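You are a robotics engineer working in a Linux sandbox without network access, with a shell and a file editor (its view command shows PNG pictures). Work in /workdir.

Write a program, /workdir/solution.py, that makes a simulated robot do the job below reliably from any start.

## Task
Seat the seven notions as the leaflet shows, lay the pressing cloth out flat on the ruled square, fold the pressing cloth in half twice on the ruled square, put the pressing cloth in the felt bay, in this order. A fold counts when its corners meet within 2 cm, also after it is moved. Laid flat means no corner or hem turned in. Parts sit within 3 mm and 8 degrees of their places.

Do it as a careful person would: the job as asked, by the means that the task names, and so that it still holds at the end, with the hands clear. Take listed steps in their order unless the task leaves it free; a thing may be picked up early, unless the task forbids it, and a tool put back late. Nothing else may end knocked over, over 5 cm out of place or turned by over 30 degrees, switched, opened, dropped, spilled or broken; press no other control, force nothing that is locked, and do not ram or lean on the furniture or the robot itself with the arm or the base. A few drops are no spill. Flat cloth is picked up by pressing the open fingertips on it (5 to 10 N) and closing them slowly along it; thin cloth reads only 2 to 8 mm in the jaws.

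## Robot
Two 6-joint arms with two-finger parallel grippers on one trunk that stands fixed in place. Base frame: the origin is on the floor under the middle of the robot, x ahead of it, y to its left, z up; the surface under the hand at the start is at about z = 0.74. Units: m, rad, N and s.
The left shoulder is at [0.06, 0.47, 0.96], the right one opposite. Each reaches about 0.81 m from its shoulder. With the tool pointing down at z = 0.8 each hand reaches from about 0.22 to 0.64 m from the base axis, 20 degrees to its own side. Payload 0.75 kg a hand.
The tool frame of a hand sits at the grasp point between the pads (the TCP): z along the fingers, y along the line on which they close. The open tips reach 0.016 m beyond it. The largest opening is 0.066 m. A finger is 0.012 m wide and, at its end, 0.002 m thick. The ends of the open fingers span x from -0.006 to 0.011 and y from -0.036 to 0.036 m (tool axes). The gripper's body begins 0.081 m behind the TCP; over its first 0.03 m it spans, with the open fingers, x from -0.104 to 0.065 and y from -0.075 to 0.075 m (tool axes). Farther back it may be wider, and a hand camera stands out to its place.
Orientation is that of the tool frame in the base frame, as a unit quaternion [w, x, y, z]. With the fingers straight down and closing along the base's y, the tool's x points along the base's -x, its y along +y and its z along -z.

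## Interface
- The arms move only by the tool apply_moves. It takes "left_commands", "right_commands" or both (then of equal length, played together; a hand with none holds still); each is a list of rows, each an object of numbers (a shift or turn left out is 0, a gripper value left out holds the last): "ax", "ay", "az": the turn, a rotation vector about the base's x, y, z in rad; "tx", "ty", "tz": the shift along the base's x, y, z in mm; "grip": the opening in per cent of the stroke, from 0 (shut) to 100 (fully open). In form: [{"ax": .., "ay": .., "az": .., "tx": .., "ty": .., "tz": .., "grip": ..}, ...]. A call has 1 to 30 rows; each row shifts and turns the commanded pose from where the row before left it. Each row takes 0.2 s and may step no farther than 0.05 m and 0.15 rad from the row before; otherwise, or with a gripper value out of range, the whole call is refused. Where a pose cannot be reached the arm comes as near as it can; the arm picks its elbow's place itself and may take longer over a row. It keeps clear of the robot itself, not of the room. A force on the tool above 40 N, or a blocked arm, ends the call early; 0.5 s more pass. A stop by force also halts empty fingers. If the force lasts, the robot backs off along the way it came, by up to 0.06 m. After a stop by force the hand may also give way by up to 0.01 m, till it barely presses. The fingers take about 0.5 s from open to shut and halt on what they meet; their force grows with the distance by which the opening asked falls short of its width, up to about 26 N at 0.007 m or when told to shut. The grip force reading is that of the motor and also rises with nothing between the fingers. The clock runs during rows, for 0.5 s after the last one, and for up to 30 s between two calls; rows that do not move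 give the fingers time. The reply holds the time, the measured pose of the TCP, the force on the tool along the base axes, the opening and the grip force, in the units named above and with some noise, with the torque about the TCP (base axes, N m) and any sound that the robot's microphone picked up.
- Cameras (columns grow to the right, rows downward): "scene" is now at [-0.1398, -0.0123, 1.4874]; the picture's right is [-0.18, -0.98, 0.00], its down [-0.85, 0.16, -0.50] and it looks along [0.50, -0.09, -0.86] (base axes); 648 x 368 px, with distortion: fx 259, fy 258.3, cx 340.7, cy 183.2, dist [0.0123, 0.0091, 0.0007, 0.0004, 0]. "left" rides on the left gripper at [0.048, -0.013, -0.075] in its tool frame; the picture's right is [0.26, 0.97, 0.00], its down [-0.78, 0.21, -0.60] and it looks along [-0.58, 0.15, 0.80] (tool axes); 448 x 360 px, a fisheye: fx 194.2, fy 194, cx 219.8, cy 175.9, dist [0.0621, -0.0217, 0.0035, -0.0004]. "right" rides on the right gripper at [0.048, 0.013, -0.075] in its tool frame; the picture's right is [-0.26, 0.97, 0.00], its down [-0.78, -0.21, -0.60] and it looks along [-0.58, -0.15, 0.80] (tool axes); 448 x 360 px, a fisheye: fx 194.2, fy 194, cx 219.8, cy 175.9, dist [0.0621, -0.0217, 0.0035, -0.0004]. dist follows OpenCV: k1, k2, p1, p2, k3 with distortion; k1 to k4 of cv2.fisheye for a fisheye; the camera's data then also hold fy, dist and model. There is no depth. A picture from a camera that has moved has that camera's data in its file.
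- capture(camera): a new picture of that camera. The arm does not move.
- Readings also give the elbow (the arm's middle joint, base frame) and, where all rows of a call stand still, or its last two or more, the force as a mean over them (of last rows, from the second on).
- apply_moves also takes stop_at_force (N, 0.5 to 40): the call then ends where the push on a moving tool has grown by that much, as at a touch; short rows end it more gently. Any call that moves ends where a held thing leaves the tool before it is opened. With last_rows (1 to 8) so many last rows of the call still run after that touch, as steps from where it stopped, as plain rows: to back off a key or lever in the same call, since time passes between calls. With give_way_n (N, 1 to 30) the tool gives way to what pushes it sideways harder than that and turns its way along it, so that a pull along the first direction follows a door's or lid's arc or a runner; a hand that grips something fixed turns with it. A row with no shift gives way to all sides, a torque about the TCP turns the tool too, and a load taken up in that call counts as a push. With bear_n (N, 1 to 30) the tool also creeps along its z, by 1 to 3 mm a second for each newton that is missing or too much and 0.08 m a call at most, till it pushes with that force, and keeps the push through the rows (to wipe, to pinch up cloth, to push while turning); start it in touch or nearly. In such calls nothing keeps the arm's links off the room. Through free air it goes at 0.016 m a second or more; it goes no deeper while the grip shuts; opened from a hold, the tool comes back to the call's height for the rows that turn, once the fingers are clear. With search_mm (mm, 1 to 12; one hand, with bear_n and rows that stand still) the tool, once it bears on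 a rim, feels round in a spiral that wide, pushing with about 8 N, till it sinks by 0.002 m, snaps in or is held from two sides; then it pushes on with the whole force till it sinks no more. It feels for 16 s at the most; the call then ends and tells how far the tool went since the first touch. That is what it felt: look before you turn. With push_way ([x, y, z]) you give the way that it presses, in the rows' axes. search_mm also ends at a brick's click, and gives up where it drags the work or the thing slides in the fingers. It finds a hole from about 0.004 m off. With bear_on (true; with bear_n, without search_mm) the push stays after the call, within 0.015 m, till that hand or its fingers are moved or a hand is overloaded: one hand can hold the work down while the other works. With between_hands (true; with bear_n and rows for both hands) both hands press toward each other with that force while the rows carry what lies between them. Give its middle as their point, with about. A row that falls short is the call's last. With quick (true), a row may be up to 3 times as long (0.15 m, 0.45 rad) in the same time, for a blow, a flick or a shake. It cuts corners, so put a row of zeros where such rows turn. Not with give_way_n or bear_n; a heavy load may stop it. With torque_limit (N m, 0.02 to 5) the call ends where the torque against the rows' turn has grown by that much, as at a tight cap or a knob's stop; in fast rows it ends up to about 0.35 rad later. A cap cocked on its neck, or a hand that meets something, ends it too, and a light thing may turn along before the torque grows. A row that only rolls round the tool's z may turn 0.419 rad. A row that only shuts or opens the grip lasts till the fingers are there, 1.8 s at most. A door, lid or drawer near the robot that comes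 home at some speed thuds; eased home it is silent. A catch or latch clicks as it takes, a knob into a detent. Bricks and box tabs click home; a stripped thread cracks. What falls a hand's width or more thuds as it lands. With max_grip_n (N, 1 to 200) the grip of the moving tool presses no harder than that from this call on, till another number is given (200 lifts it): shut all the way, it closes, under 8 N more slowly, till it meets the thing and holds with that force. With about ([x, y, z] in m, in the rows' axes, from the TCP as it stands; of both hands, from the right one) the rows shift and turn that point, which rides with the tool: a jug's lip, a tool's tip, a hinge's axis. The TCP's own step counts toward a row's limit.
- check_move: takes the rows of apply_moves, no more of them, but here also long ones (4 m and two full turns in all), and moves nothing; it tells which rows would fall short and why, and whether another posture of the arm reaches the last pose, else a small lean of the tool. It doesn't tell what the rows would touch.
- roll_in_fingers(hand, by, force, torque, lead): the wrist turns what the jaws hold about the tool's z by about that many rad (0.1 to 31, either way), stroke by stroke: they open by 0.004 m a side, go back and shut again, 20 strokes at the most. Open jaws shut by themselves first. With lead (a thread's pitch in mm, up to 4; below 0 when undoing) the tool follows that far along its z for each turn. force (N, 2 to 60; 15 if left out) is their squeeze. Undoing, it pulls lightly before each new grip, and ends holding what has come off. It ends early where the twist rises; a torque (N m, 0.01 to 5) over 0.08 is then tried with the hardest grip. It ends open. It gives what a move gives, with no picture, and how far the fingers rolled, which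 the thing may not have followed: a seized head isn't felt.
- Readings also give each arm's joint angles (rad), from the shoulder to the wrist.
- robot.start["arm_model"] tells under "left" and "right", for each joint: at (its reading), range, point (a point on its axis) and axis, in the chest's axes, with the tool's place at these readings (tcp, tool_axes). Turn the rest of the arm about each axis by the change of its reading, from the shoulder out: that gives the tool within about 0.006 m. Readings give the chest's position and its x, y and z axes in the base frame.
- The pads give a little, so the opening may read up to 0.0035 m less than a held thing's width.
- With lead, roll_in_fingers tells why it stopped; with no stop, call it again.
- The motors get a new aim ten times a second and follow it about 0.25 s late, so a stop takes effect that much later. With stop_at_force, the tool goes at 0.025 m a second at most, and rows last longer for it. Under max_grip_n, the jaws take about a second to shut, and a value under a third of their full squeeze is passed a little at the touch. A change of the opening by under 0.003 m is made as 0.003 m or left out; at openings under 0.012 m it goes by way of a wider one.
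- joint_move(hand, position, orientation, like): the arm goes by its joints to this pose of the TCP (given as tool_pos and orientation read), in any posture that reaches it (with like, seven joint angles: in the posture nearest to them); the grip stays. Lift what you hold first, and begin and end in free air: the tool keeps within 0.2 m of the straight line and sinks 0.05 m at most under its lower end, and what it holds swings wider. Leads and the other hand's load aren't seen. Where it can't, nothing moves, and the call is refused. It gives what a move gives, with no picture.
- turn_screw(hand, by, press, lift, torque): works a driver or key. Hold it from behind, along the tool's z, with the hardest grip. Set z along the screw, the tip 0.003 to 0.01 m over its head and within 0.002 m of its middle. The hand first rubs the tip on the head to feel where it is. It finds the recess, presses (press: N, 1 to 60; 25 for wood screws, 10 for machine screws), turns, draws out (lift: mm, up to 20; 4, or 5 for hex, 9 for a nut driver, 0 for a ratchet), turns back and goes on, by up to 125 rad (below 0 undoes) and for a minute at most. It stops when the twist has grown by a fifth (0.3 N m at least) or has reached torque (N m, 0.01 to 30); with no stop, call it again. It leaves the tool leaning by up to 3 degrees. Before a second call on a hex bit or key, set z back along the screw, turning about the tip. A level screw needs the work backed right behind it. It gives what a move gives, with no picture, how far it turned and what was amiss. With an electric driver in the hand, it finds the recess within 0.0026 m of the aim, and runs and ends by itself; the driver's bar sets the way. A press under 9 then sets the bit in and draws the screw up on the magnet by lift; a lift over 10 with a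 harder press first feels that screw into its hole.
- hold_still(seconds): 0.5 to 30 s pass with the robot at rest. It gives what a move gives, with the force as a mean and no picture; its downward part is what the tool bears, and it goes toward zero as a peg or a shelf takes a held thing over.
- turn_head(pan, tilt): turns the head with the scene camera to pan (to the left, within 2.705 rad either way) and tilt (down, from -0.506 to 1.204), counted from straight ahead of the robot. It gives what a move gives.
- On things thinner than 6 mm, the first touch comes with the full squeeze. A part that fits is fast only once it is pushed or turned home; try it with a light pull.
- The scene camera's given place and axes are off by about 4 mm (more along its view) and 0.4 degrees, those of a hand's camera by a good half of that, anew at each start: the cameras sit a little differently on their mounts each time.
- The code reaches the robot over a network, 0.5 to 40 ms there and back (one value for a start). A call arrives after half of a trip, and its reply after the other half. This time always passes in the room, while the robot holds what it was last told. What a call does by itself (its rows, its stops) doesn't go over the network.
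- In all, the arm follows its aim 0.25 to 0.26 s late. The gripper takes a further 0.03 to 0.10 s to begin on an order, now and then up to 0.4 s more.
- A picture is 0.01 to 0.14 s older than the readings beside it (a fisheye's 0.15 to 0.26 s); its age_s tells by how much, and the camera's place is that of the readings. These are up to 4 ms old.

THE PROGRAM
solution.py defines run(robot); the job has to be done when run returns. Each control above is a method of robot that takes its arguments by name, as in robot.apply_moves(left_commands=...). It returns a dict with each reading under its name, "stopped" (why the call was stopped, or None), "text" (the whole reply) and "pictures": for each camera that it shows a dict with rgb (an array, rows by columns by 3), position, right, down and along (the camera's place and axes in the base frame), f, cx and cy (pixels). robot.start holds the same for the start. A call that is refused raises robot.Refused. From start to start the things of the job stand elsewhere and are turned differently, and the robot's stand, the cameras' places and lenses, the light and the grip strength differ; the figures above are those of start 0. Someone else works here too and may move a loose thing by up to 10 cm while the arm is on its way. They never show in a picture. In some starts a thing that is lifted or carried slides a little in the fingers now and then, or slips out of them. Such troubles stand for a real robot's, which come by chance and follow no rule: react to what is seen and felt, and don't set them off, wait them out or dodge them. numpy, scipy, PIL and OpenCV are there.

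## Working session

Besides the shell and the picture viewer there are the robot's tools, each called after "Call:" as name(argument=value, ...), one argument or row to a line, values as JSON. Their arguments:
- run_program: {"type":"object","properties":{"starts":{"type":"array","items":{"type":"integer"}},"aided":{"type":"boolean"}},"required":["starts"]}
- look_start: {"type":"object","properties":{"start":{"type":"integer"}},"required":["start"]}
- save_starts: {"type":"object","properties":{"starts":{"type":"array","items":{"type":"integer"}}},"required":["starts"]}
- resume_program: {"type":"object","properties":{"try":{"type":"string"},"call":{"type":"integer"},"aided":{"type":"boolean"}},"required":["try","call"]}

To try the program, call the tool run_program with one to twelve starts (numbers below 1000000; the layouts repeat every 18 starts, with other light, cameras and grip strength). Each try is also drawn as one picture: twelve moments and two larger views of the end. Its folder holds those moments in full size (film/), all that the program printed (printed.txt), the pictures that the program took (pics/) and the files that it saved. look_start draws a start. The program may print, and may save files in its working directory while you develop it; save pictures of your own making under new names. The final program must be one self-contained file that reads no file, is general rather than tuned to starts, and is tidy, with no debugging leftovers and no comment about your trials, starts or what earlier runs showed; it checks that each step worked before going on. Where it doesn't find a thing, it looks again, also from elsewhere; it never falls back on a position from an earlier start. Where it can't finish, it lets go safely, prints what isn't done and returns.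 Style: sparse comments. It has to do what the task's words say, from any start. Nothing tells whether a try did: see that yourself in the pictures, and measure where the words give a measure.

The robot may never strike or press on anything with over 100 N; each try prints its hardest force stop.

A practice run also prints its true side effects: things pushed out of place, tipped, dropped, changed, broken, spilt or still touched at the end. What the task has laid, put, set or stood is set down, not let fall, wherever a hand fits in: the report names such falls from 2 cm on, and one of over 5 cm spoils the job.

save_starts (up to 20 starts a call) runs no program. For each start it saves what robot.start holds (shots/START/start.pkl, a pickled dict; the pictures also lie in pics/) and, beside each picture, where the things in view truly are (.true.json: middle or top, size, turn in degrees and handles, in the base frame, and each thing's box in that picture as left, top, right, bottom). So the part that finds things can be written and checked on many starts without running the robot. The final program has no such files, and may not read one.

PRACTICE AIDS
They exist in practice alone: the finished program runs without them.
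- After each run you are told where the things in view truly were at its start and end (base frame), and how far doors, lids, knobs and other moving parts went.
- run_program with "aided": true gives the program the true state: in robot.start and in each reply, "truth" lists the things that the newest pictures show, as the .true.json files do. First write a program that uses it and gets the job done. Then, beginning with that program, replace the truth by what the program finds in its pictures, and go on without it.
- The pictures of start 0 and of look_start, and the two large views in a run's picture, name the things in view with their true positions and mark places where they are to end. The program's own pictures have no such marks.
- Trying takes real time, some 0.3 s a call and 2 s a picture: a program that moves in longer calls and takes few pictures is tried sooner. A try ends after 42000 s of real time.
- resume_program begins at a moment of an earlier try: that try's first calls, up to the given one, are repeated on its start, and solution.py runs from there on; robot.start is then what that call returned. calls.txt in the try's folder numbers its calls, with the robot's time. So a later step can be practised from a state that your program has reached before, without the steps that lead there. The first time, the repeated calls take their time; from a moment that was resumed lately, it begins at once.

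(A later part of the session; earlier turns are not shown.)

View /workdir/view/a.png

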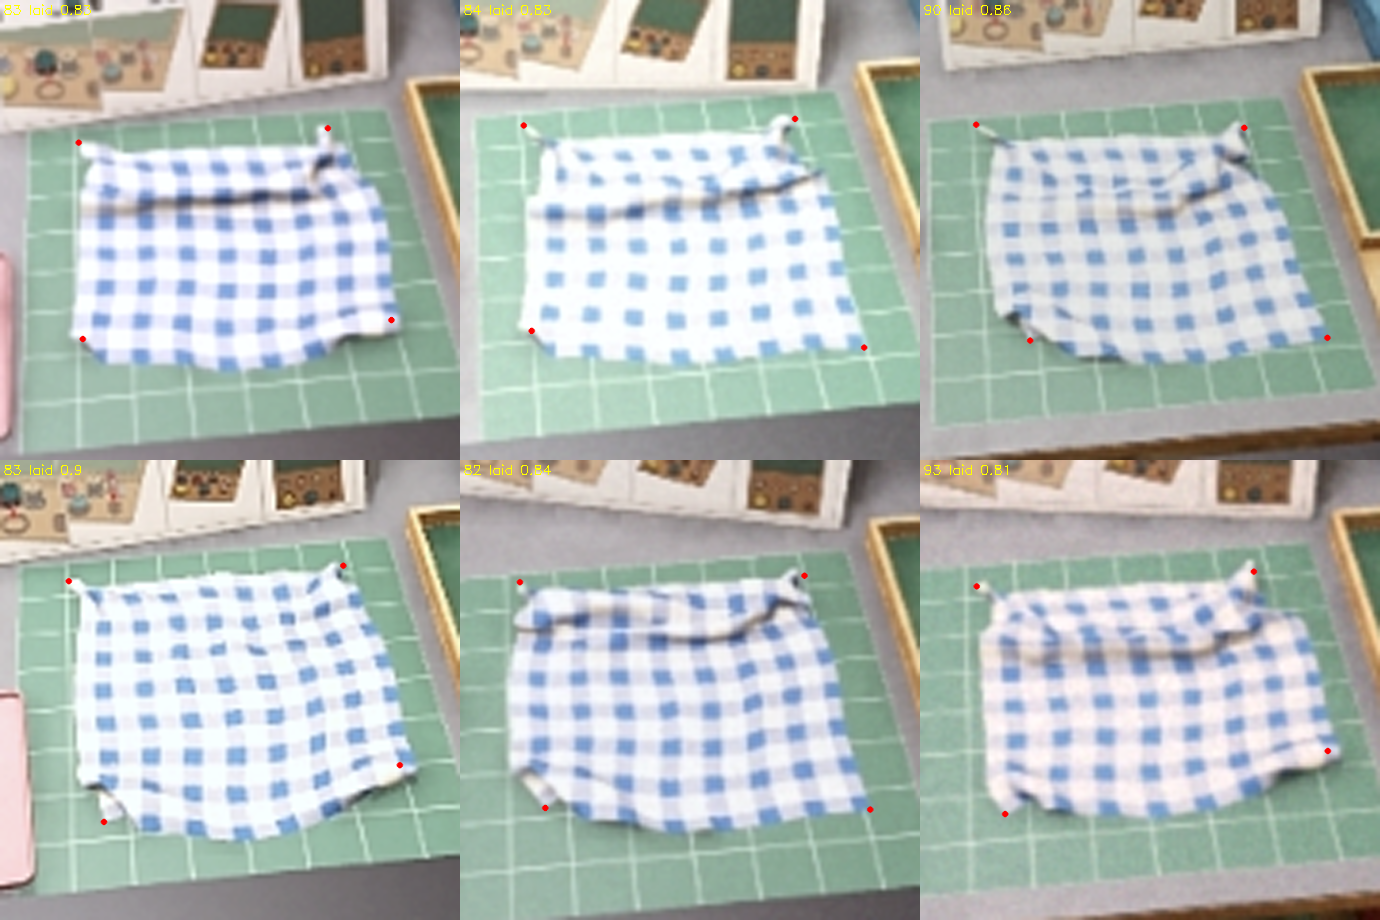

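```bash
cd /workdir; grep -h "took$" runs/110_start*/log.txt; cat > e63.py <<'P'
K=dict(path=[(-0.19,0.285),(-0.12,0.245),(-0.05,0.175),(0.01,0.1),(0.06,0.045),(0.1,0.02),(0.15,0.01)],half=0.125,inw=0.75*np.pi); K.update(Q)
def body(robot):
    rig,L,R=resume(robot)
    L.twist=yaw_and_lean(L.pose.R)[0]-K['iL']; R.twist=yaw_and_lean(R.pose.R)[0]-K['iR']
    inward=K['inw']; h=K['half']
    carry_hem(rig,[(-0.05,0.12,inward,0.12),(-0.05,0.315,inward,h),(-0.19,0.31,inward,h)]); rig.pause(1.0); brief('hang'); [keep('held',rig.look(a)) for a in rig.arms]
    carry_hem(rig,[(x,z,inward,h) for x,z in K['path'][:3]],0.014); brief('mid')
    carry_hem(rig,[(x,z,inward,h) for x,z in K['path'][3:]],0.014)
    rig.let_go(rig.arms,0.03); rig.park(L,R); DEV('laid'); mark(rig,'laid')
P
cat runs/110_start0/log.txt runs/110_start5/log.txt
```

```text
== call 74 t 137.8 took
== call 75 t 134.1 took
== call 84 t 150.1 took
== call 80 t 147.7 took
== call 74 t 136.4 took
== call 73 t 134.5 took
== call 26 t 39.3 calibrated
== call 48 t 87.3 slid
49 slid [[-58, 157, 1], [-126, -68, 1], [8, -138, 2], [115, 57, 1]] 0.74 0.764 [0.0, 0.0]
[((0, 1), 0.28, [119.0, 57.0]), ((0, 0), 0.45, [-57.0, 162.0])]
[0. 0. 0.]
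   [call 59 stop] stopped in row 8 (right hand): the held thing left the tool; the commanded pose is now the measured one []
62 pinch right [99. 46.  1.] yaw 34 lean 11 drift [-4.  1. 15.] w 0.0017 True
74 pinch left [-51. 144.   0.] yaw -84 lean 0 drift [ 2.  2. 19.] w 0.0014 True
took True
== call 74 t 137.8 took
75 took [[-49, 155, 35], [-125, -66, 1], [38, -137, 1], [62, -40, 50]] 0.63 0.81 [0.0014, 0.0017]
83 laid [[149, 136, 12], [-88, 136, 22], [-83, -139, 1], [154, -123, 1]] 0.83 0.771 [0.0304, 0.0299]
[237.0, 275.0, 238.0, 259.0]
== call 83 t 165.6 laid
== call 26 t 38.6 calibrated
== call 48 t 85.9 slid
49 slid [[-7, 154, 1], [-141, -27, 15], [13, -106, 10], [117, 77, 1]] 0.6 0.773 [0.0, 0.0]
[((0, 1), 0.25, [118.0, 78.0]), ((0, 0), 0.56, [-6.0, 157.0]), ((1, 0), 1.38, [-138.0, -26.0])]
[0. 0. 0.]
   [call 59 stop] stopped in row 8 (right hand): the held thing left the tool; the commanded pose is now the measured one []
62 pinch right [101.  65.   2.] yaw 39 lean 15 drift [-5.  2. 15.] w 0.0015 True
74 pinch left [-11. 142.   0.] yaw -95 lean 0 drift [-2.  3. 13.] w 0.0019 True
took True
== call 74 t 136.4 took
75 took [[-12, 162, 18], [-138, -25, 12], [14, -103, 8], [110, -42, 58]] 0.54 0.812 [0.0019, 0.0015]
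83 laid [[151, 140, 3], [-120, 116, 1], [-91, -141, 1], [145, -136, 1]] 0.9 0.761 [0.0298, 0.0304]
[272.0, 259.0, 236.0, 276.0]
== call 83 t 164.7 laid
```

```bash
cd /workdir; python3 zs.py 110_start0,110_start1,110_start2,110_start5,110_start7,110_start11 0::3 3; python3 -c "
import cv2;a=cv2.imread('view/a.png');cv2.imwrite('view/a.png',cv2.resize(a,None,fx=0.75,fy=0.75,interpolation=cv2.INTER_AREA))"; ./p.sh e63.py 110_start0 'Q=dict(iL=np.radians(-84),iR=np.radians(-146))'
```

```text
(no output)
```

View /workdir/view/a.png

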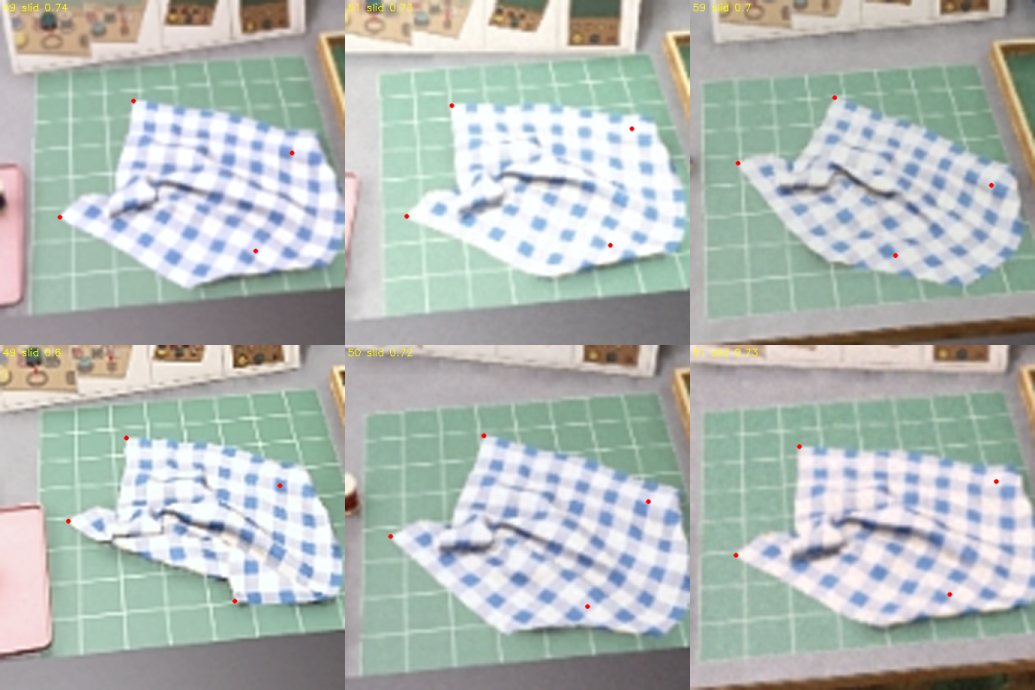

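Call:
resume_program(
  try="110_start0",
  call=74,
  aided=true,
)

```text
start 0: the program ran to its end; ended at 168 s after 15 calls; force stops 0; side effects: none; picture: runs/111_start0/film.png
truly, at the start (base frame, m): blue cotton reel middle [0.363, 0.155, 0.764], turned 179.0 degrees; red cotton reel middle [0.37, 0.352, 0.764], turned -89.0 degrees; black cotton reel middle [0.392, 0.268, 0.764], turned 78.0 degrees; tailors thimble middle [0.297, 0.219, 0.755], turned 163.0 degrees; round tape measure middle [0.281, 0.357, 0.755], turned 74.0 degrees; little pincushion middle [0.293, 0.271, 0.763], turned -150.0 degrees; chalk pen middle [0.311, 0.174, 0.776], turned 47.0 degrees; pressing cloth middle [0.52, 0.341, 0.756], its own corners [[0.473, 0.446, 0.741], [0.46, 0.3, 0.74], [0.578, 0.287, 0.741], [0.589, 0.436, 0.741]], 30% lying open; ruled square top [0.4, -0.08, 0.74], turned -90.0 degrees; felt bay top [0.475, -0.415, 0.748], turned -90.0 degrees; pink notions tray middle [0.323, 0.255, 0.746], turned -89.0 degrees; patched orange t-shirt middle [0.756, 0.321, 0.778], its own corners (two of the hem, then the upper outer ends) [[0.786, 0.298, 0.745], [0.728, 0.309, 0.745], [0.661, 0.288, 0.745], [0.806, 0.364, 0.745]], the middle of its top edge [0.721, 0.325, 0.804], 17% lying open; mending basket middle [0.745, 0.315, 0.767], turned -90.0 degrees
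truly, at the end (base frame, m): blue cotton reel middle [0.363, 0.155, 0.764], turned 179.0 degrees; red cotton reel middle [0.37, 0.352, 0.764], turned -89.0 degrees; black cotton reel middle [0.392, 0.268, 0.764], turned 78.0 degrees; tailors thimble middle [0.297, 0.219, 0.755], turned 163.0 degrees; round tape measure middle [0.281, 0.357, 0.755], turned 74.0 degrees; little pincushion middle [0.293, 0.271, 0.763], turned -150.0 degrees; chalk pen middle [0.311, 0.174, 0.776], turned 47.0 degrees; pressing cloth middle [0.414, -0.091, 0.744], its own corners [[0.557, 0.056, 0.754], [0.287, 0.043, 0.762], [0.277, -0.242, 0.741], [0.561, -0.202, 0.741]], 91% lying open; ruled square top [0.4, -0.08, 0.74], turned -90.0 degrees; felt bay top [0.475, -0.415, 0.748], turned -90.0 degrees; wooden fitting tray middle [0.41, -0.415, 0.758], turned -90.0 degrees; pink notions tray middle [0.323, 0.255, 0.746], turned -89.0 degrees; folded blue t-shirt middle [0.705, -0.47, 0.771], turned -89.0 degrees
5 hang [[-183, 137, 322], [-213, 130, 72], [-193, -146, 53], [-183, -128, 300]] top z 323 [1.4, 1.7]
11 mid [[-48, 136, 187], [-140, 136, 22], [-132, -135, 1], [-45, -132, 162]] top z 187 [1.4, 1.7]
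15 laid [[157, 136, 14], [-113, 123, 22], [-123, -162, 1], [161, -122, 1]] 0.91 0.764 [0.0299, 0.0299]
== call 15 t 167.9 laid
```

```bash
cd /workdir; ./v3.sh 111 : held; cat hf.py
```

```text
from dev import *
V=[v for r in sys.argv[1].split(',') for v in views(r) if v.fisheye and v.tag.startswith(tuple(sys.argv[2].split(',')))]
show('a',montage([label(big(upright(v)[0:,60:400],0.95),f'{v.call} {v.tag}') for v in V],5,1.0))
```

View /workdir/view/a.png

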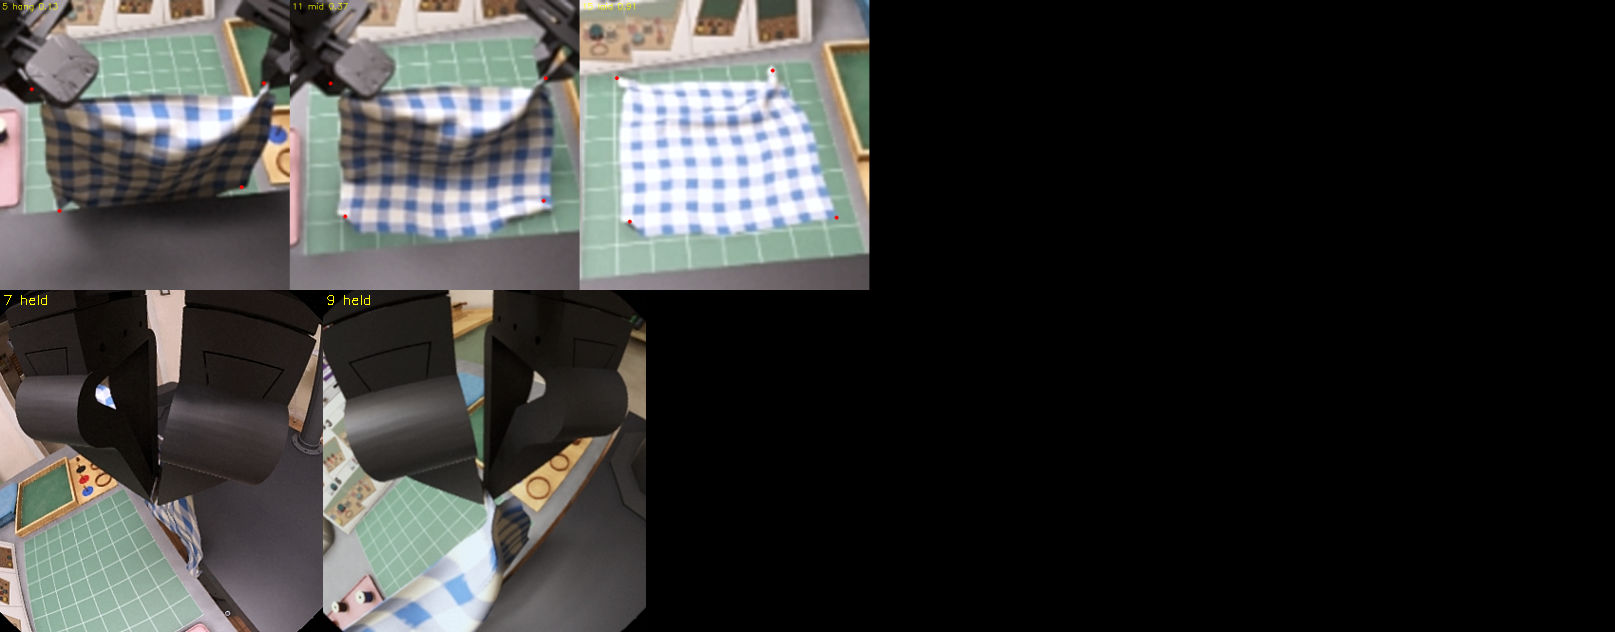

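```bash
cd /workdir; grep -h "^DEEP\|^LEAN\|^FAR\|^HIGH" runs/075*/solution.py; cat runs/075*/log.txt; cat > e63.py <<'P'
K=dict(path=[(-0.19,0.285),(-0.12,0.245),(-0.05,0.175),(0.01,0.1),(0.06,0.04),(0.1,0.015),(0.145,0.008)],half=0.125,inw=0.75*np.pi,load=5); K.update(Q)
def body(robot):
    rig,L,R=resume(robot)
    L.twist=yaw_and_lean(L.pose.R)[0]-K['iL']; R.twist=yaw_and_lean(R.pose.R)[0]-K['iR']
    inward=K['inw']; h=K['half']
    carry_hem(rig,[(-0.05,0.12,inward,0.12),(-0.05,0.315,inward,h),(-0.19,0.31,inward,h)]); rig.pause(1.0)
    carry_hem(rig,[(x,z,inward,h) for x,z in K['path']],0.014); mark(rig,'down'); [keep('held',rig.look(a)) for a in rig.arms]
    print([np.degrees(np.r_[yaw_and_lean(a.pose.R)[0],yaw_and_lean(a.pose.R)[1]]).round() for a in rig.arms])
    P={a:at_height(tip_of(a),TABLE) for a in rig.arms}; Y={a:yaw_and_lean(a.pose.R)[0] for a in rig.arms}
    def at(a,t):
        p=P[a]+t*0.012*np.array([0,a.side,0])
        for lean in np.radians(np.arange(0,39,3)):
            pose=touching(p,Y[a],lean)
            if a.reaches(pose): break
        return pose
    rig.move({a:at(a,0).shifted(UP*0.004) for a in rig.arms},0.008); rig.play({a:[at(a,0)]*3 for a in rig.arms},loads=np.array([0,0.5,1])*K['load'])
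    ts=np.linspace(0,1,11)[1:]
    rig.play({a:[at(a,t) for t in ts] for a in rig.arms},dict.fromkeys(P,0.008+0.05*ts),loads=K['load']); [keep('held',rig.look(a)) for a in rig.arms]
    lift(rig,L,R); [keep('held',rig.look(a)) for a in rig.arms]
    rig.park(L,R); DEV('laid'); mark(rig,'laid')
P
./p.sh e63.py 110_start0 'Q=dict(iL=np.radians(-84),iR=np.radians(-146))'
```

```text
DEEP=0.014;LEAN=0.4;FAR=0.08;HIGH=0.02cat: 'runs/075*/log.txt': No such file or directory
```

Call:
resume_program(
  try="110_start0",
  call=74,
  aided=true,
)

```text
start 0: the program ran to its end; ended at 172 s after 24 calls; force stops 1, the hardest at 40 N; side effects: none; picture: runs/112_start0/film.png
truly, at the start (base frame, m): blue cotton reel middle [0.363, 0.155, 0.764], turned 179.0 degrees; red cotton reel middle [0.37, 0.352, 0.764], turned -89.0 degrees; black cotton reel middle [0.392, 0.268, 0.764], turned 78.0 degrees; tailors thimble middle [0.297, 0.219, 0.755], turned 163.0 degrees; round tape measure middle [0.281, 0.357, 0.755], turned 74.0 degrees; little pincushion middle [0.293, 0.271, 0.763], turned -150.0 degrees; chalk pen middle [0.311, 0.174, 0.776], turned 47.0 degrees; pressing cloth middle [0.52, 0.341, 0.756], its own corners [[0.473, 0.446, 0.741], [0.46, 0.3, 0.74], [0.578, 0.287, 0.741], [0.589, 0.436, 0.741]], 30% lying open; ruled square top [0.4, -0.08, 0.74], turned -90.0 degrees; felt bay top [0.475, -0.415, 0.748], turned -90.0 degrees; pink notions tray middle [0.323, 0.255, 0.746], turned -89.0 degrees; patched orange t-shirt middle [0.756, 0.321, 0.778], its own corners (two of the hem, then the upper outer ends) [[0.786, 0.298, 0.745], [0.728, 0.309, 0.745], [0.661, 0.288, 0.745], [0.806, 0.364, 0.745]], the middle of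 its top edge [0.721, 0.325, 0.804], 17% lying open; mending basket middle [0.745, 0.315, 0.767], turned -90.0 degrees
truly, at the end (base frame, m): blue cotton reel middle [0.363, 0.155, 0.764], turned 179.0 degrees; red cotton reel middle [0.37, 0.352, 0.764], turned -89.0 degrees; black cotton reel middle [0.392, 0.268, 0.764], turned 78.0 degrees; tailors thimble middle [0.297, 0.219, 0.755], turned 163.0 degrees; round tape measure middle [0.281, 0.357, 0.755], turned 74.0 degrees; little pincushion middle [0.293, 0.271, 0.763], turned -150.0 degrees; chalk pen middle [0.311, 0.174, 0.776], turned 47.0 degrees; pressing cloth middle [0.433, -0.084, 0.742], its own corners [[0.59, 0.055, 0.756], [0.313, 0.055, 0.762], [0.284, -0.227, 0.741], [0.569, -0.216, 0.741]], 94% lying open; ruled square top [0.4, -0.08, 0.74], turned -90.0 degrees; felt bay top [0.475, -0.415, 0.748], turned -90.0 degrees; leaflet middle [0.693, -0.061, 0.873], turned -84.0 degrees; wooden fitting tray middle [0.41, -0.415, 0.758], turned -90.0 degrees; folded blue t-shirt middle [0.705, -0.47, 0.771], turned -89.0 degrees; folded blue t-shirt middle [0.715, -0.466, 0.75], turned -91.0 degrees; patched orange t-shirt middle [0.756, 0.321, 0.778], its own corners (two of the hem, then the upper outer ends) [[0.786, 0.298, 0.745], [0.728, 0.309, 0.745], [0.661, 0.288, 0.745], [0.806, 0.364, 0.745]], the middle of its top edge [0.721, 0.325, 0.804], 17% lying open; mending basket middle [0.745, 0.315, 0.767], turned -90.0 degrees
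== call 6 t 156.6 down
[array([-133.,   13.,  -11.]), array([-45.,  12.,   7.])]
   [call 11 stop] stopped in row 6 (left hand): the force on the tool passed its limit at 40 N (the readings are from after the stop); the commanded pose is now the measured one ['left hand out of reach, approached as far as the arm can: row 5 (row 5: joint 2 at its end (1 is at the shoulder); short by 0.002 m and 0.052 rad)']
   [call 23 stop] None ['left hand out of reach, approached as far as the arm can: row 3 (row 3: joint 2 at its end (1 is at the shoulder); short by 0.008 m and 0.017 rad)']
24 laid [[190, 135, 16], [-87, 135, 22], [-116, -147, 1], [169, -136, 1]] 0.94 0.762 [0.0586, 0.0577]
== call 24 t 172.0 laid
```

```bash
cd /workdir; ./v2.sh 112 : held
```

```text
(no output)
```

View /workdir/view/a.png

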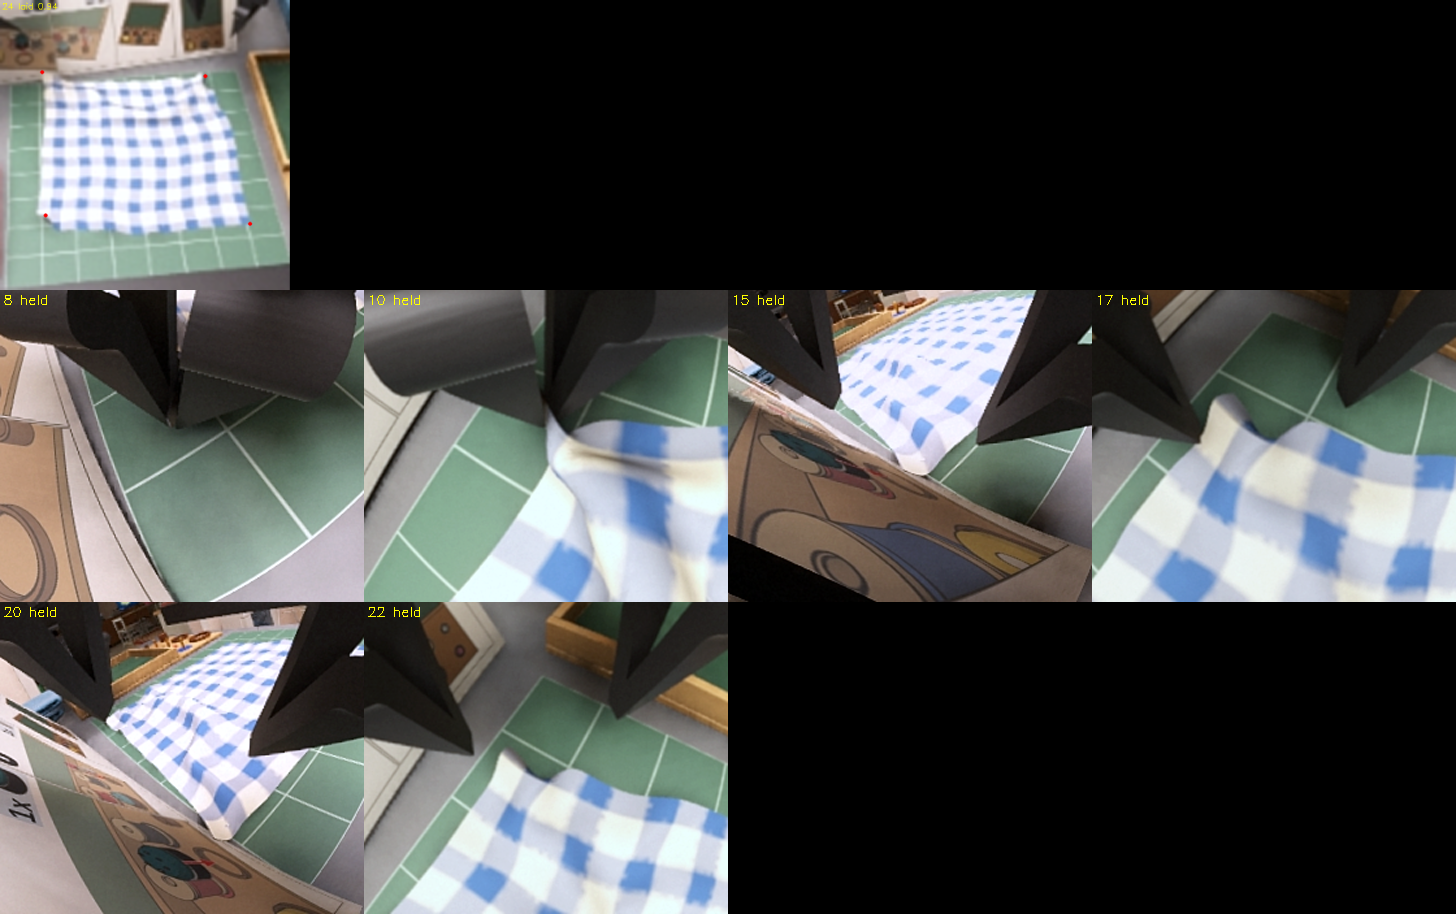

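```bash
cd /workdir; python3 - <<'P'
s=open('src/g_cloth.py').read()
old=s[s.index("def lay_out(rig, way):"):]
new='''def cloth_place(rig):
    """Where the spread cloth is to lie: on the ruled square, with its corners in reach."""
    return rig.mat * flat_pose(max(0.412 - rig.mat.p[0], -0.008), rig.cloth_y, 0, 0)


def draw_along(rig, paths):
    """Presses shut fingertips on the cloth and takes it along these paths."""
    starts = {arm: path[0] for arm, path in paths.items()}
    if any(length(arm.pose.p - start.p) > 0.06 for arm, start in starts.items()):
        hover(rig, starts, 0.0)
    done = press(rig, starts, dict.fromkeys(starts, 0.0)) and rig.play(paths, loads=6.0)
    lift(rig, *paths)
    return done


def lay_out(rig, way):
    """Lets the cloth hang from both hands and lays it down trailing, away from the robot if way is 1."""
    inward = np.pi / 2 + way * np.pi / 4
    start = max(0.21 - rig.mat.p[0], -0.24) if way > 0 else -0.16
    end = way * rig.mat.local(cloth_place(rig).p)[0] + 0.138
    x = np.clip(rig.mat.local((rig.left.pose.p + rig.right.pose.p) / 2)[0], -0.1, 0.05)
    if not carry_hem(rig, [(x, 0.12, inward, 0.12), (x, 0.315, inward), (way * start, 0.31, inward)]):
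        return False
    rig.pause(1.0)
    path = [(0, 0.285), (0.07, 0.245), (0.14, 0.175), (0.2, 0.1), (0.245, 0.045), (0.28, 0.018), (end - start, 0.01)]
    return carry_hem(rig, [(way * (start + x), z, inward) for x, z in path], 0.014)


def spread_pinches(rig, way):
    """Lets go of the laid cloth and draws the two pinched corners apart."""
    ahead, left = way * rig.mat.R[:, 0], rig.mat.R[:, 1]
    spots = {arm: at_height(tip_of(arm), TABLE) - 0.012 * ahead for arm in rig.arms}
    rig.let_go(rig.arms, 0.03)
    lift(rig, *rig.arms)
    paths = {arm: [fingertip(arm, spot + t * 0.016 * arm.side * left) for t in np.linspace(0, 1, 7)] for arm, spot in spots.items()}
    rig.move({arm: path[0].shifted(UP * 0.045) for arm, path in paths.items()}, grips=dict.fromkeys(paths, 0.0))
    draw_along(rig, paths)


def close_look(rig, arm, corner):
    """The corner as the hand's camera shows it from above."""
    hover(rig, {arm: fingertip(arm, corner.p + 0.01 * corner.inward)})
    return ClothMap(look_on_mat(rig, arm), rig.mat, 0.001).square_corner(corner) or corner


def sweep_out(rig, arm, corner, pin):
    """Brushes a corner that is turned over outward, while the other hand holds the cloth down."""
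    other = rig.right if arm is rig.left else rig.left
    put_finger(rig, other, pin)
    start, end = (corner.p + depth * corner.inward + UP * 0.0035 for depth in (2 * corner.short + 0.025, 0.012))
    pose = fingertip(arm, start)
    rig.go(arm, [pose.shifted(UP * 0.06), pose.shifted(UP * 0.02), pose], 0.02, width=0.013, within=0.001)
    stroke(rig, arm, [start, end], 0, 0.005)
    rig.play({arm: [fingertip(arm, at_height(end, TABLE))] * 4}, loads=np.array([2, 5, 6, 6]))
    lift(rig, arm, other)
    rig.park(other)


def uncurl(rig, arm, corner):
    """Takes a corner that curls up between the fingers and bends it the other way."""
    def at(yaw, depth, z, lean=0.0):
        tip = corner.tip + depth * corner.inward + UP * (z - 0.001)
        R = tool_axes(yaw, lean * corner.inward[:2] + arm.lean_to_reach(tip + UP * TIP))
        return Pose(tip - R @ [0, 0, TIP], R)

    route = [(0.024, 0.025, 0.2), (0.054, 0.035, 0.4), (0.094, 0.02, 0.4), (0.054, 0.04, 0.4), (0.019, 0.035, 0.6)]
    yaw = max(bearing(corner.inward) + np.array([0.5, -0.5]) * np.pi,
              key=lambda yaw: min(0.02, *(clearance(at(yaw, *station), 0.03, surroundings(rig)) for station in route))
              - 0.005 * abs(wrap(yaw - arm.outward(corner.p))))
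    hover(rig, {arm: at(yaw, -0.002, 0)}, 0.032)
    press(rig, {arm: at(yaw, -0.002, 0)}, {arm: 0.032}, 2.0)
    widths = np.linspace(0.032, 0, 7)
    rig.play({arm: [at(yaw, 0.014 - width / 2, 0) for width in widths]}, {arm: widths})
    rig.grip({arm: 0.0})
    rig.move({arm: [at(yaw, *station) for station in route]}, 0.01)
    rig.let_go([arm], 0.03)
    lift(rig, arm)
'''
open('src/g_cloth.py','w').write(s.replace(old,new))
P
cat > e64.py <<'P'
def tell(rig,tag):
    cloth=survey(rig); C=cloth.sheet(); brief(tag); print('   open',SPY.truth['pressing cloth']['lies_open'],'area',round(cloth.area/0.09,3),[(mm(c.p)[:2],round(1e3*c.short)) for c in C]); return C
def body(robot):
    rig,L,R=resume(robot)
    L.twist=yaw_and_lean(L.pose.R)[0]-Q['iL']; R.twist=yaw_and_lean(R.pose.R)[0]-Q['iR']
    lay_out(rig,1); spread_pinches(rig,1); C=tell(rig,'laid'); mark(rig,'laid')
    c=close_look(rig,L,C[0]); LOG[-1]['tag']='held'; print(mm(c.p),c.short)
    sweep_out(rig,L,c,rig.mat([0.03,-0.08,0])); brief('swept')
    c=close_look(rig,L,c); LOG[-1]['tag']='held'; print(mm(c.p),c.short); mark(rig,'swept')
    uncurl(rig,L,c)
    c=close_look(rig,L,c); LOG[-1]['tag']='held'; print(mm(c.p),c.short)
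    C=tell(rig,'dressed'); mark(rig,'dressed')
    for a,k in ((L,3),(R,2),(R,1)):
        rig.make_way(a); c=close_look(rig,a,C[k]); LOG[-1]['tag']='held'; print(mm(c.p),c.short)
P
./p.sh e64.py 110_start0 'Q=dict(iL=np.radians(-84),iR=np.radians(-146))'
```

```text
(no output)
```

Call:
resume_program(
  try="110_start0",
  call=74,
  aided=true,
)

```text
start 0: the program ran to its end; ended at 271 s after 72 calls; force stops 0; side effects: none; picture: runs/113_start0/film.png
truly, at the start (base frame, m): blue cotton reel middle [0.363, 0.155, 0.764], turned 179.0 degrees; red cotton reel middle [0.37, 0.352, 0.764], turned -89.0 degrees; black cotton reel middle [0.392, 0.268, 0.764], turned 78.0 degrees; tailors thimble middle [0.297, 0.219, 0.755], turned 163.0 degrees; round tape measure middle [0.281, 0.357, 0.755], turned 74.0 degrees; little pincushion middle [0.293, 0.271, 0.763], turned -150.0 degrees; chalk pen middle [0.311, 0.174, 0.776], turned 47.0 degrees; pressing cloth middle [0.52, 0.341, 0.756], its own corners [[0.473, 0.446, 0.741], [0.46, 0.3, 0.74], [0.578, 0.287, 0.741], [0.589, 0.436, 0.741]], 30% lying open; ruled square top [0.4, -0.08, 0.74], turned -90.0 degrees; felt bay top [0.475, -0.415, 0.748], turned -90.0 degrees; pink notions tray middle [0.323, 0.255, 0.746], turned -89.0 degrees; patched orange t-shirt middle [0.756, 0.321, 0.778], its own corners (two of the hem, then the upper outer ends) [[0.786, 0.298, 0.745], [0.728, 0.309, 0.745], [0.661, 0.288, 0.745], [0.806, 0.364, 0.745]], the middle of its top edge [0.721, 0.325, 0.804], 17% lying open; mending basket middle [0.745, 0.315, 0.767], turned -90.0 degrees
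truly, at the end (base frame, m): blue cotton reel middle [0.363, 0.155, 0.764], turned 179.0 degrees; red cotton reel middle [0.37, 0.352, 0.764], turned -89.0 degrees; black cotton reel middle [0.392, 0.268, 0.764], turned 78.0 degrees; tailors thimble middle [0.297, 0.219, 0.755], turned 163.0 degrees; round tape measure middle [0.281, 0.357, 0.755], turned 74.0 degrees; little pincushion middle [0.293, 0.271, 0.763], turned -150.0 degrees; chalk pen middle [0.311, 0.174, 0.776], turned 47.0 degrees; pressing cloth middle [0.431, -0.088, 0.741], its own corners [[0.584, 0.062, 0.75], [0.292, 0.056, 0.752], [0.286, -0.235, 0.741], [0.577, -0.232, 0.741]], 99% lying open; ruled square top [0.4, -0.08, 0.74], turned -90.0 degrees; felt bay top [0.475, -0.415, 0.748], turned -90.0 degrees; wooden fitting tray middle [0.41, -0.415, 0.758], turned -90.0 degrees; pink notions tray middle [0.323, 0.255, 0.746], turned -89.0 degrees; leaflet middle [0.691, -0.06, 0.873], turned -84.0 degrees
22 laid [[184, 142, 11], [-99, 127, 22], [-113, -155, 1], [177, -151, 1]] top z 22 [0.0, 0.0]
   open 0.98 area 0.975 [([-112, 141], 19), ([-112, -153], 0), ([186, -161], 0), ([186, 145], 0)]
== call 22 t 184.0 laid
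[-108, 139, 1] 0.017400613670704793
40 swept [[184, 142, 11], [-109, 137, 15], [-114, -155, 1], [177, -152, 1]] top z 15 [13.3, 0.0]
[-109, 141, 1] 0.006333117348744572
== call 43 t 217.2 swept
[-111, 141, 1] 0.00946108819395886
62 dressed [[184, 142, 10], [-108, 136, 12], [-114, -155, 1], [177, -152, 1]] top z 12 [66.1, 0.0]
   open 0.99 area 0.982 [([-112, 142], 11), ([-113, -153], 0), ([186, -162], 0), ([184, 145], 0)]
== call 62 t 250.4 dressed
[175, 146, 1] 0.0015799634276858839
[170, -150, 1] -0.0037584851130402224
[-112, -153, 1] -0.0013924421368256472
```

```bash
cd /workdir; ./v2.sh 113 : held
```

```text
(no output)
```

View /workdir/view/a.png

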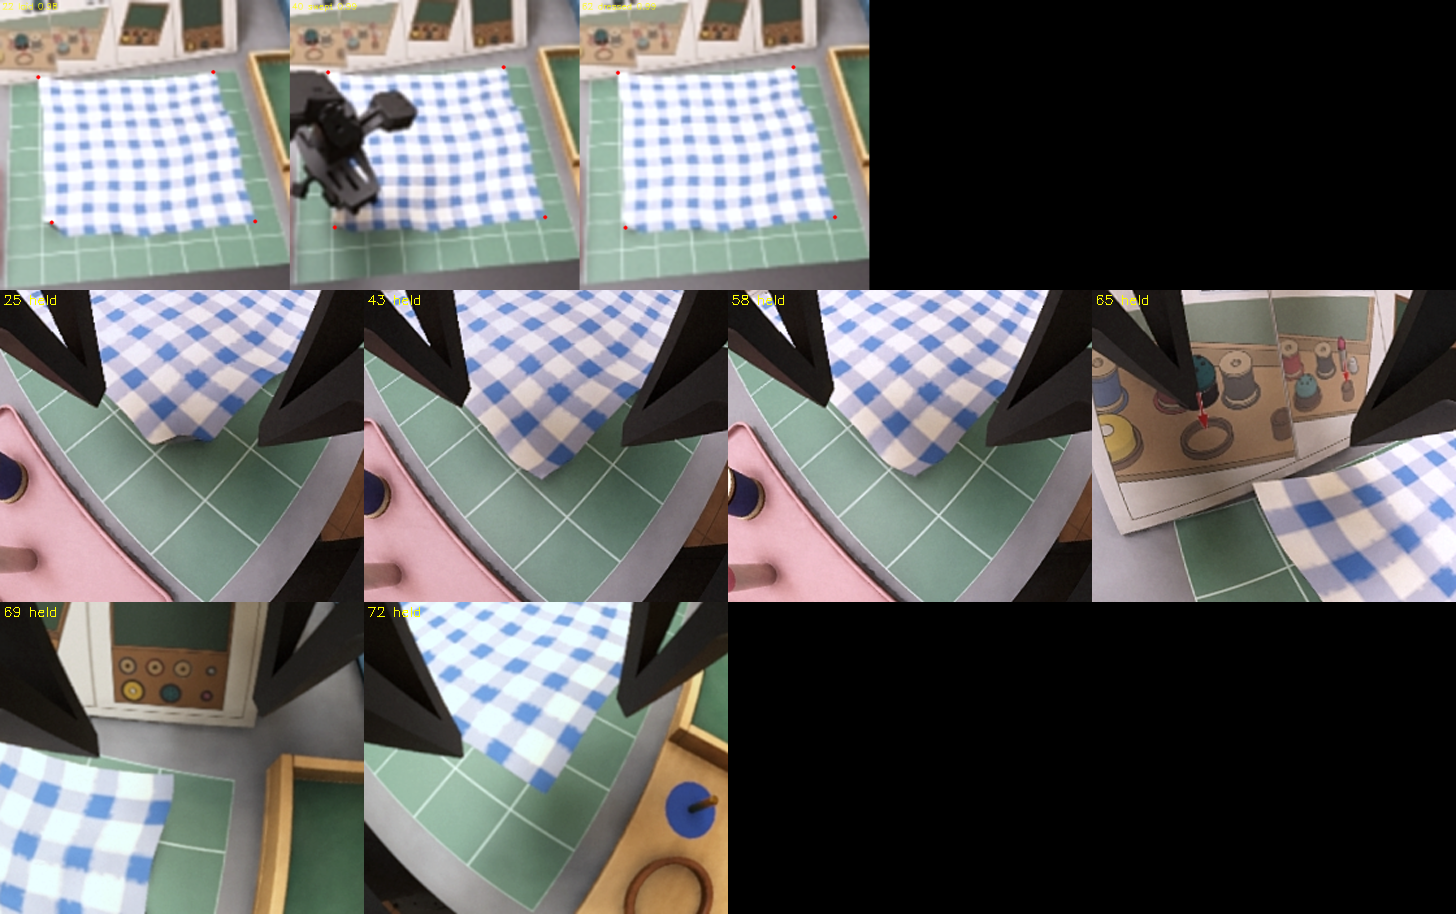

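```bash
cd /workdir; python3 - <<'P'
s=open('src/g_cloth.py').read()
s=s.replace("tip = corner.tip + depth * corner.inward + UP * (z - 0.001)","tip = at_height(corner.p + depth * corner.inward, TABLE + z)")
s=s.replace("[0] + 0.138","[0] + 0.12")
open('src/g_cloth.py','w').write(s)
P
python3 - <<'P'
import pickle
S=pickle.load(open('/workdir/runs/113_start0/log.pkl','rb'))[1]; print(S.keys())
P
cat > e65.py <<'P'
def body(robot):
    rig,L,R=resume(robot)
    c=ClothMap(look_on_mat(rig,L),rig.mat,0.001).square_corner(Corner(rig.mat([-0.109,0.141,0]),unit([[0,-1,0],[1,0,0]]))); print(mm(c.p),c.short)
    for k in range(2):
        uncurl(rig,L,c); brief('dressed')
        c=close_look(rig,L,c); LOG[-1]['tag']='held'; print(mm(c.p),c.short)
    mark(rig,'dressed')
P
./x.sh e65.py 113
```

```text
dict_keys([22, 43, 62])
```

Call:
resume_program(
  try="113_start0",
  call=117,
  aided=true,
)

```text
start 0: the program ran to its end; ended at 272 s after 33 calls; force stops 0; side effects: none; picture: runs/114_start0/film.png
truly, at the start (base frame, m): blue cotton reel middle [0.363, 0.155, 0.764], turned 179.0 degrees; red cotton reel middle [0.37, 0.352, 0.764], turned -89.0 degrees; black cotton reel middle [0.392, 0.268, 0.764], turned 78.0 degrees; tailors thimble middle [0.297, 0.219, 0.755], turned 163.0 degrees; round tape measure middle [0.281, 0.357, 0.755], turned 74.0 degrees; little pincushion middle [0.293, 0.271, 0.763], turned -150.0 degrees; chalk pen middle [0.311, 0.174, 0.776], turned 47.0 degrees; pressing cloth middle [0.52, 0.341, 0.756], its own corners [[0.473, 0.446, 0.741], [0.46, 0.3, 0.74], [0.578, 0.287, 0.741], [0.589, 0.436, 0.741]], 30% lying open; ruled square top [0.4, -0.08, 0.74], turned -90.0 degrees; felt bay top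 [0.475, -0.415, 0.748], turned -90.0 degrees; pink notions tray middle [0.323, 0.255, 0.746], turned -89.0 degrees; patched orange t-shirt middle [0.756, 0.321, 0.778], its own corners (two of the hem, then the upper outer ends) [[0.786, 0.298, 0.745], [0.728, 0.309, 0.745], [0.661, 0.288, 0.745], [0.806, 0.364, 0.745]], the middle of its top edge [0.721, 0.325, 0.804], 17% lying open; mending basket middle [0.745, 0.315, 0.767], turned -90.0 degrees
truly, at the end (base frame, m): blue cotton reel middle [0.363, 0.155, 0.764], turned 179.0 degrees; red cotton reel middle [0.37, 0.352, 0.764], turned -89.0 degrees; black cotton reel middle [0.392, 0.268, 0.764], turned 78.0 degrees; tailors thimble middle [0.297, 0.219, 0.755], turned 163.0 degrees; round tape measure middle [0.281, 0.357, 0.755], turned 74.0 degrees; little pincushion middle [0.293, 0.271, 0.763], turned -150.0 degrees; chalk pen middle [0.311, 0.174, 0.776], turned 47.0 degrees; pressing cloth middle [0.43, -0.088, 0.741], its own corners [[0.584, 0.063, 0.75], [0.291, 0.057, 0.752], [0.285, -0.236, 0.741], [0.577, -0.231, 0.741]], 99% lying open; ruled square top [0.4, -0.08, 0.74], turned -90.0 degrees; felt bay top [0.475, -0.415, 0.748], turned -90.0 degrees; pink notions tray middle [0.323, 0.255, 0.746], turned -89.0 degrees; wooden fitting tray middle [0.41, -0.415, 0.758], turned -90.0 degrees; leaflet middle [0.691, -0.06, 0.873], turned -84.0 degrees; folded blue t-shirt middle [0.705, -0.47, 0.771], turned -89.0 degrees
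[-108, 141, 0] 0.005896911741018543
15 dressed [[184, 142, 10], [-110, 139, 14], [-114, -155, 1], [177, -152, 1]] top z 14 [29.9, 0.0]
[-111, 143, 0] 0.006888665439046993
30 dressed [[184, 143, 10], [-109, 137, 12], [-115, -156, 1], [177, -151, 1]] top z 12 [29.9, 0.0]
[-112, 144, 0] 0.010342175968329606
== call 33 t 272.1 dressed
```

```bash
cd /workdir; cat > e65.py <<'P'
def uncurl(rig, arm, corner):
    def at(yaw, depth, z, lean=0.0):
        tip = at_height(corner.p + depth * corner.inward, TABLE + z)
        R = tool_axes(yaw, lean * corner.inward[:2] + arm.lean_to_reach(tip + UP * TIP))
        return Pose(tip - R @ [0, 0, TIP], R)
    D=Q['D']; yaw=bearing(corner.inward)+np.pi/2
    hover(rig, {arm: at(yaw, D-0.016, 0)}, 0.032); look_on_mat(rig,arm)
    press(rig, {arm: at(yaw, D-0.016, 0)}, {arm: 0.032}, 2.0); keep('held',rig.look(arm))
    widths = np.linspace(0.032, 0, 7)
    rig.play({arm: [at(yaw, D - width / 2, 0) for width in widths]}, {arm: widths})
    rig.grip({arm: 0.0}); keep('held',rig.look(arm)); brief('shut'); print(mm(tip_of(arm)))
    rig.move({arm: [at(yaw, D+d,z,l) for d,z,l in Q['route']]}, 0.01); keep('held',rig.look(arm)); brief('over')
    rig.move({arm: [at(yaw, D+d,z,l) for d,z,l in Q['back']]}, 0.01); keep('held',rig.look(arm))
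    rig.let_go([arm], 0.03); keep('held',rig.look(arm))
    lift(rig, arm)
def body(robot):
    rig,L,R=resume(robot)
    c=ClothMap(look_on_mat(rig,L),rig.mat,0.001).square_corner(Corner(rig.mat([-0.109,0.141,0]),unit([[0,-1,0],[1,0,0]]))); print(mm(c.p),c.short)
    uncurl(rig,L,c); brief('dressed')
    c=close_look(rig,L,c); LOG[-1]['tag']='held'; print(mm(c.p),c.short)
    mark(rig,'dressed')
P
./p.sh e65.py 113 'Q=dict(D=0.014,route=[(0.01,0.025,0.2),(0.04,0.035,0.4),(0.08,0.02,0.4)],back=[(0.04,0.04,0.4),(0.005,0.035,0.6)])'; cat hz.py
```

```text
from dev import *
V=[v for r in sys.argv[1].split(',') for v in views(r) if v.fisheye and v.tag.startswith(tuple(sys.argv[2].split(',')))]
show('a',montage([label(big(upright(v)[150:350,90:370],1.8),f'{v.call} {v.tag}') for v in V],3,1.0))
```

Call:
resume_program(
  try="113_start0",
  call=117,
  aided=true,
)

```text
start 0: the program ran to its end; ended at 255 s after 33 calls; force stops 0; side effects: none; picture: runs/115_start0/film.png
truly, at the start (base frame, m): blue cotton reel middle [0.363, 0.155, 0.764], turned 179.0 degrees; red cotton reel middle [0.37, 0.352, 0.764], turned -89.0 degrees; black cotton reel middle [0.392, 0.268, 0.764], turned 78.0 degrees; tailors thimble middle [0.297, 0.219, 0.755], turned 163.0 degrees; round tape measure middle [0.281, 0.357, 0.755], turned 74.0 degrees; little pincushion middle [0.293, 0.271, 0.763], turned -150.0 degrees; chalk pen middle [0.311, 0.174, 0.776], turned 47.0 degrees; pressing cloth middle [0.52, 0.341, 0.756], its own corners [[0.473, 0.446, 0.741], [0.46, 0.3, 0.74], [0.578, 0.287, 0.741], [0.589, 0.436, 0.741]], 30% lying open; ruled square top [0.4, -0.08, 0.74], turned -90.0 degrees; felt bay top [0.475, -0.415, 0.748], turned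 -90.0 degrees; pink notions tray middle [0.323, 0.255, 0.746], turned -89.0 degrees; patched orange t-shirt middle [0.756, 0.321, 0.778], its own corners (two of the hem, then the upper outer ends) [[0.786, 0.298, 0.745], [0.728, 0.309, 0.745], [0.661, 0.288, 0.745], [0.806, 0.364, 0.745]], the middle of its top edge [0.721, 0.325, 0.804], 17% lying open; mending basket middle [0.745, 0.315, 0.767], turned -90.0 degrees
truly, at the end (base frame, m): blue cotton reel middle [0.363, 0.155, 0.764], turned 179.0 degrees; red cotton reel middle [0.37, 0.352, 0.764], turned -89.0 degrees; black cotton reel middle [0.392, 0.268, 0.764], turned 78.0 degrees; tailors thimble middle [0.297, 0.219, 0.755], turned 163.0 degrees; round tape measure middle [0.281, 0.357, 0.755], turned 74.0 degrees; little pincushion middle [0.293, 0.271, 0.763], turned -150.0 degrees; chalk pen middle [0.311, 0.174, 0.776], turned 47.0 degrees; pressing cloth middle [0.431, -0.088, 0.741], its own corners [[0.584, 0.062, 0.751], [0.292, 0.057, 0.752], [0.286, -0.235, 0.741], [0.577, -0.232, 0.741]], 99% lying open; ruled square top [0.4, -0.08, 0.74], turned -90.0 degrees; felt bay top [0.475, -0.415, 0.748], turned -90.0 degrees; pink notions tray middle [0.323, 0.255, 0.746], turned -89.0 degrees; wooden fitting tray middle [0.41, -0.415, 0.758], turned -90.0 degrees; leaflet middle [0.691, -0.06, 0.873], turned -84.0 degrees; folded blue t-shirt middle [0.705, -0.47, 0.771], turned -89.0 degrees
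[-108, 140, 0] 0.005749816089398335
18 shut [[184, 142, 11], [-106, 132, 0], [-114, -155, 1], [177, -152, 1]] top z 14 [0.0, 0.0]
[-100, 129, 1]
22 over [[184, 142, 11], [-108, 137, 12], [-114, -155, 1], [177, -152, 1]] top z 12 [0.0, 0.0]
30 dressed [[184, 142, 11], [-108, 137, 12], [-114, -155, 1], [177, -152, 1]] top z 12 [29.9, 0.0]
[-108, 141, 0] 0.006822264460953411
== call 33 t 254.9 dressed
```

```bash
cd /workdir; python3 hz.py 115 held
```

```text
(no output)
```

View /workdir/view/a.png

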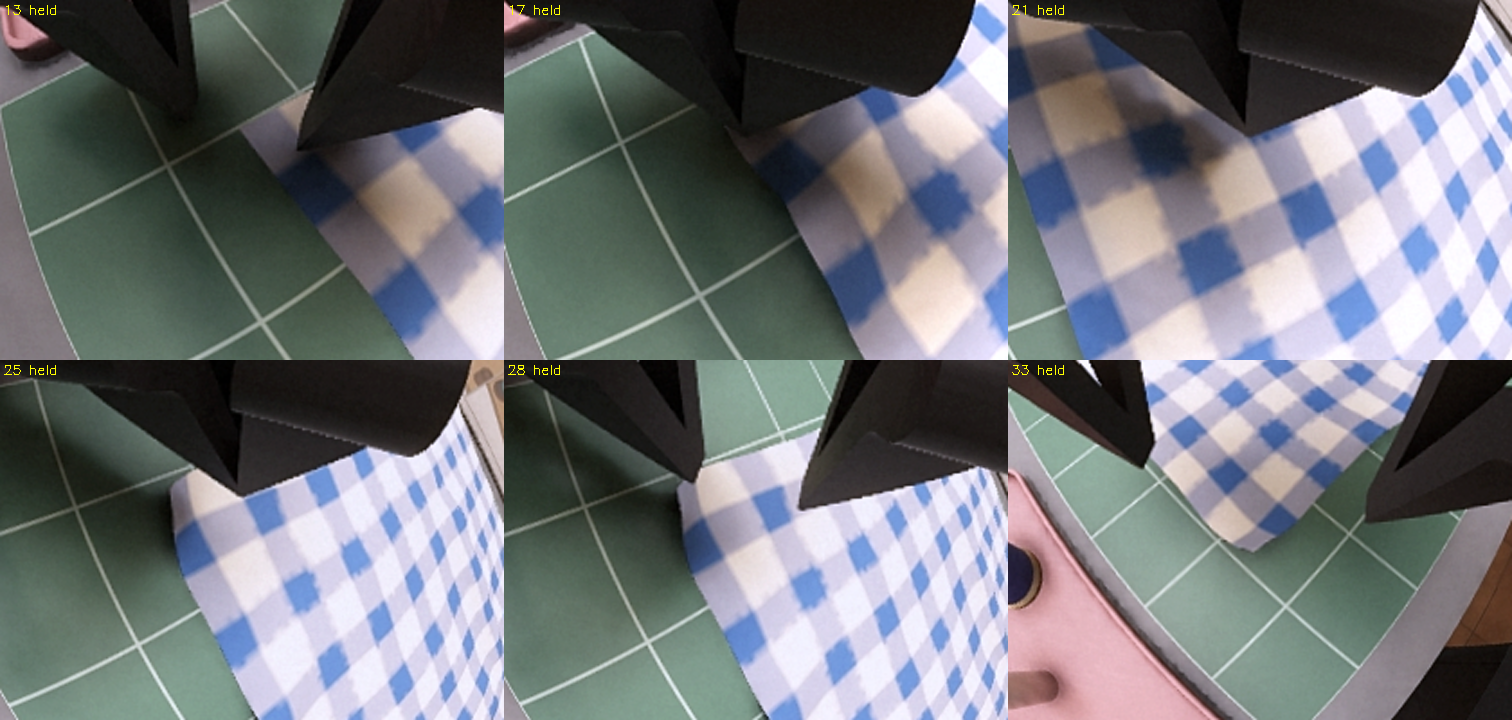

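```bash
cd /workdir; ./p.sh e65.py 113 'Q=dict(D=0.021,route=[(0.01,0.025,0.2),(0.04,0.035,0.4),(0.08,0.02,0.4)],back=[(0.04,0.04,0.4),(0.005,0.035,0.6)])'
```

```text
(no output)
```

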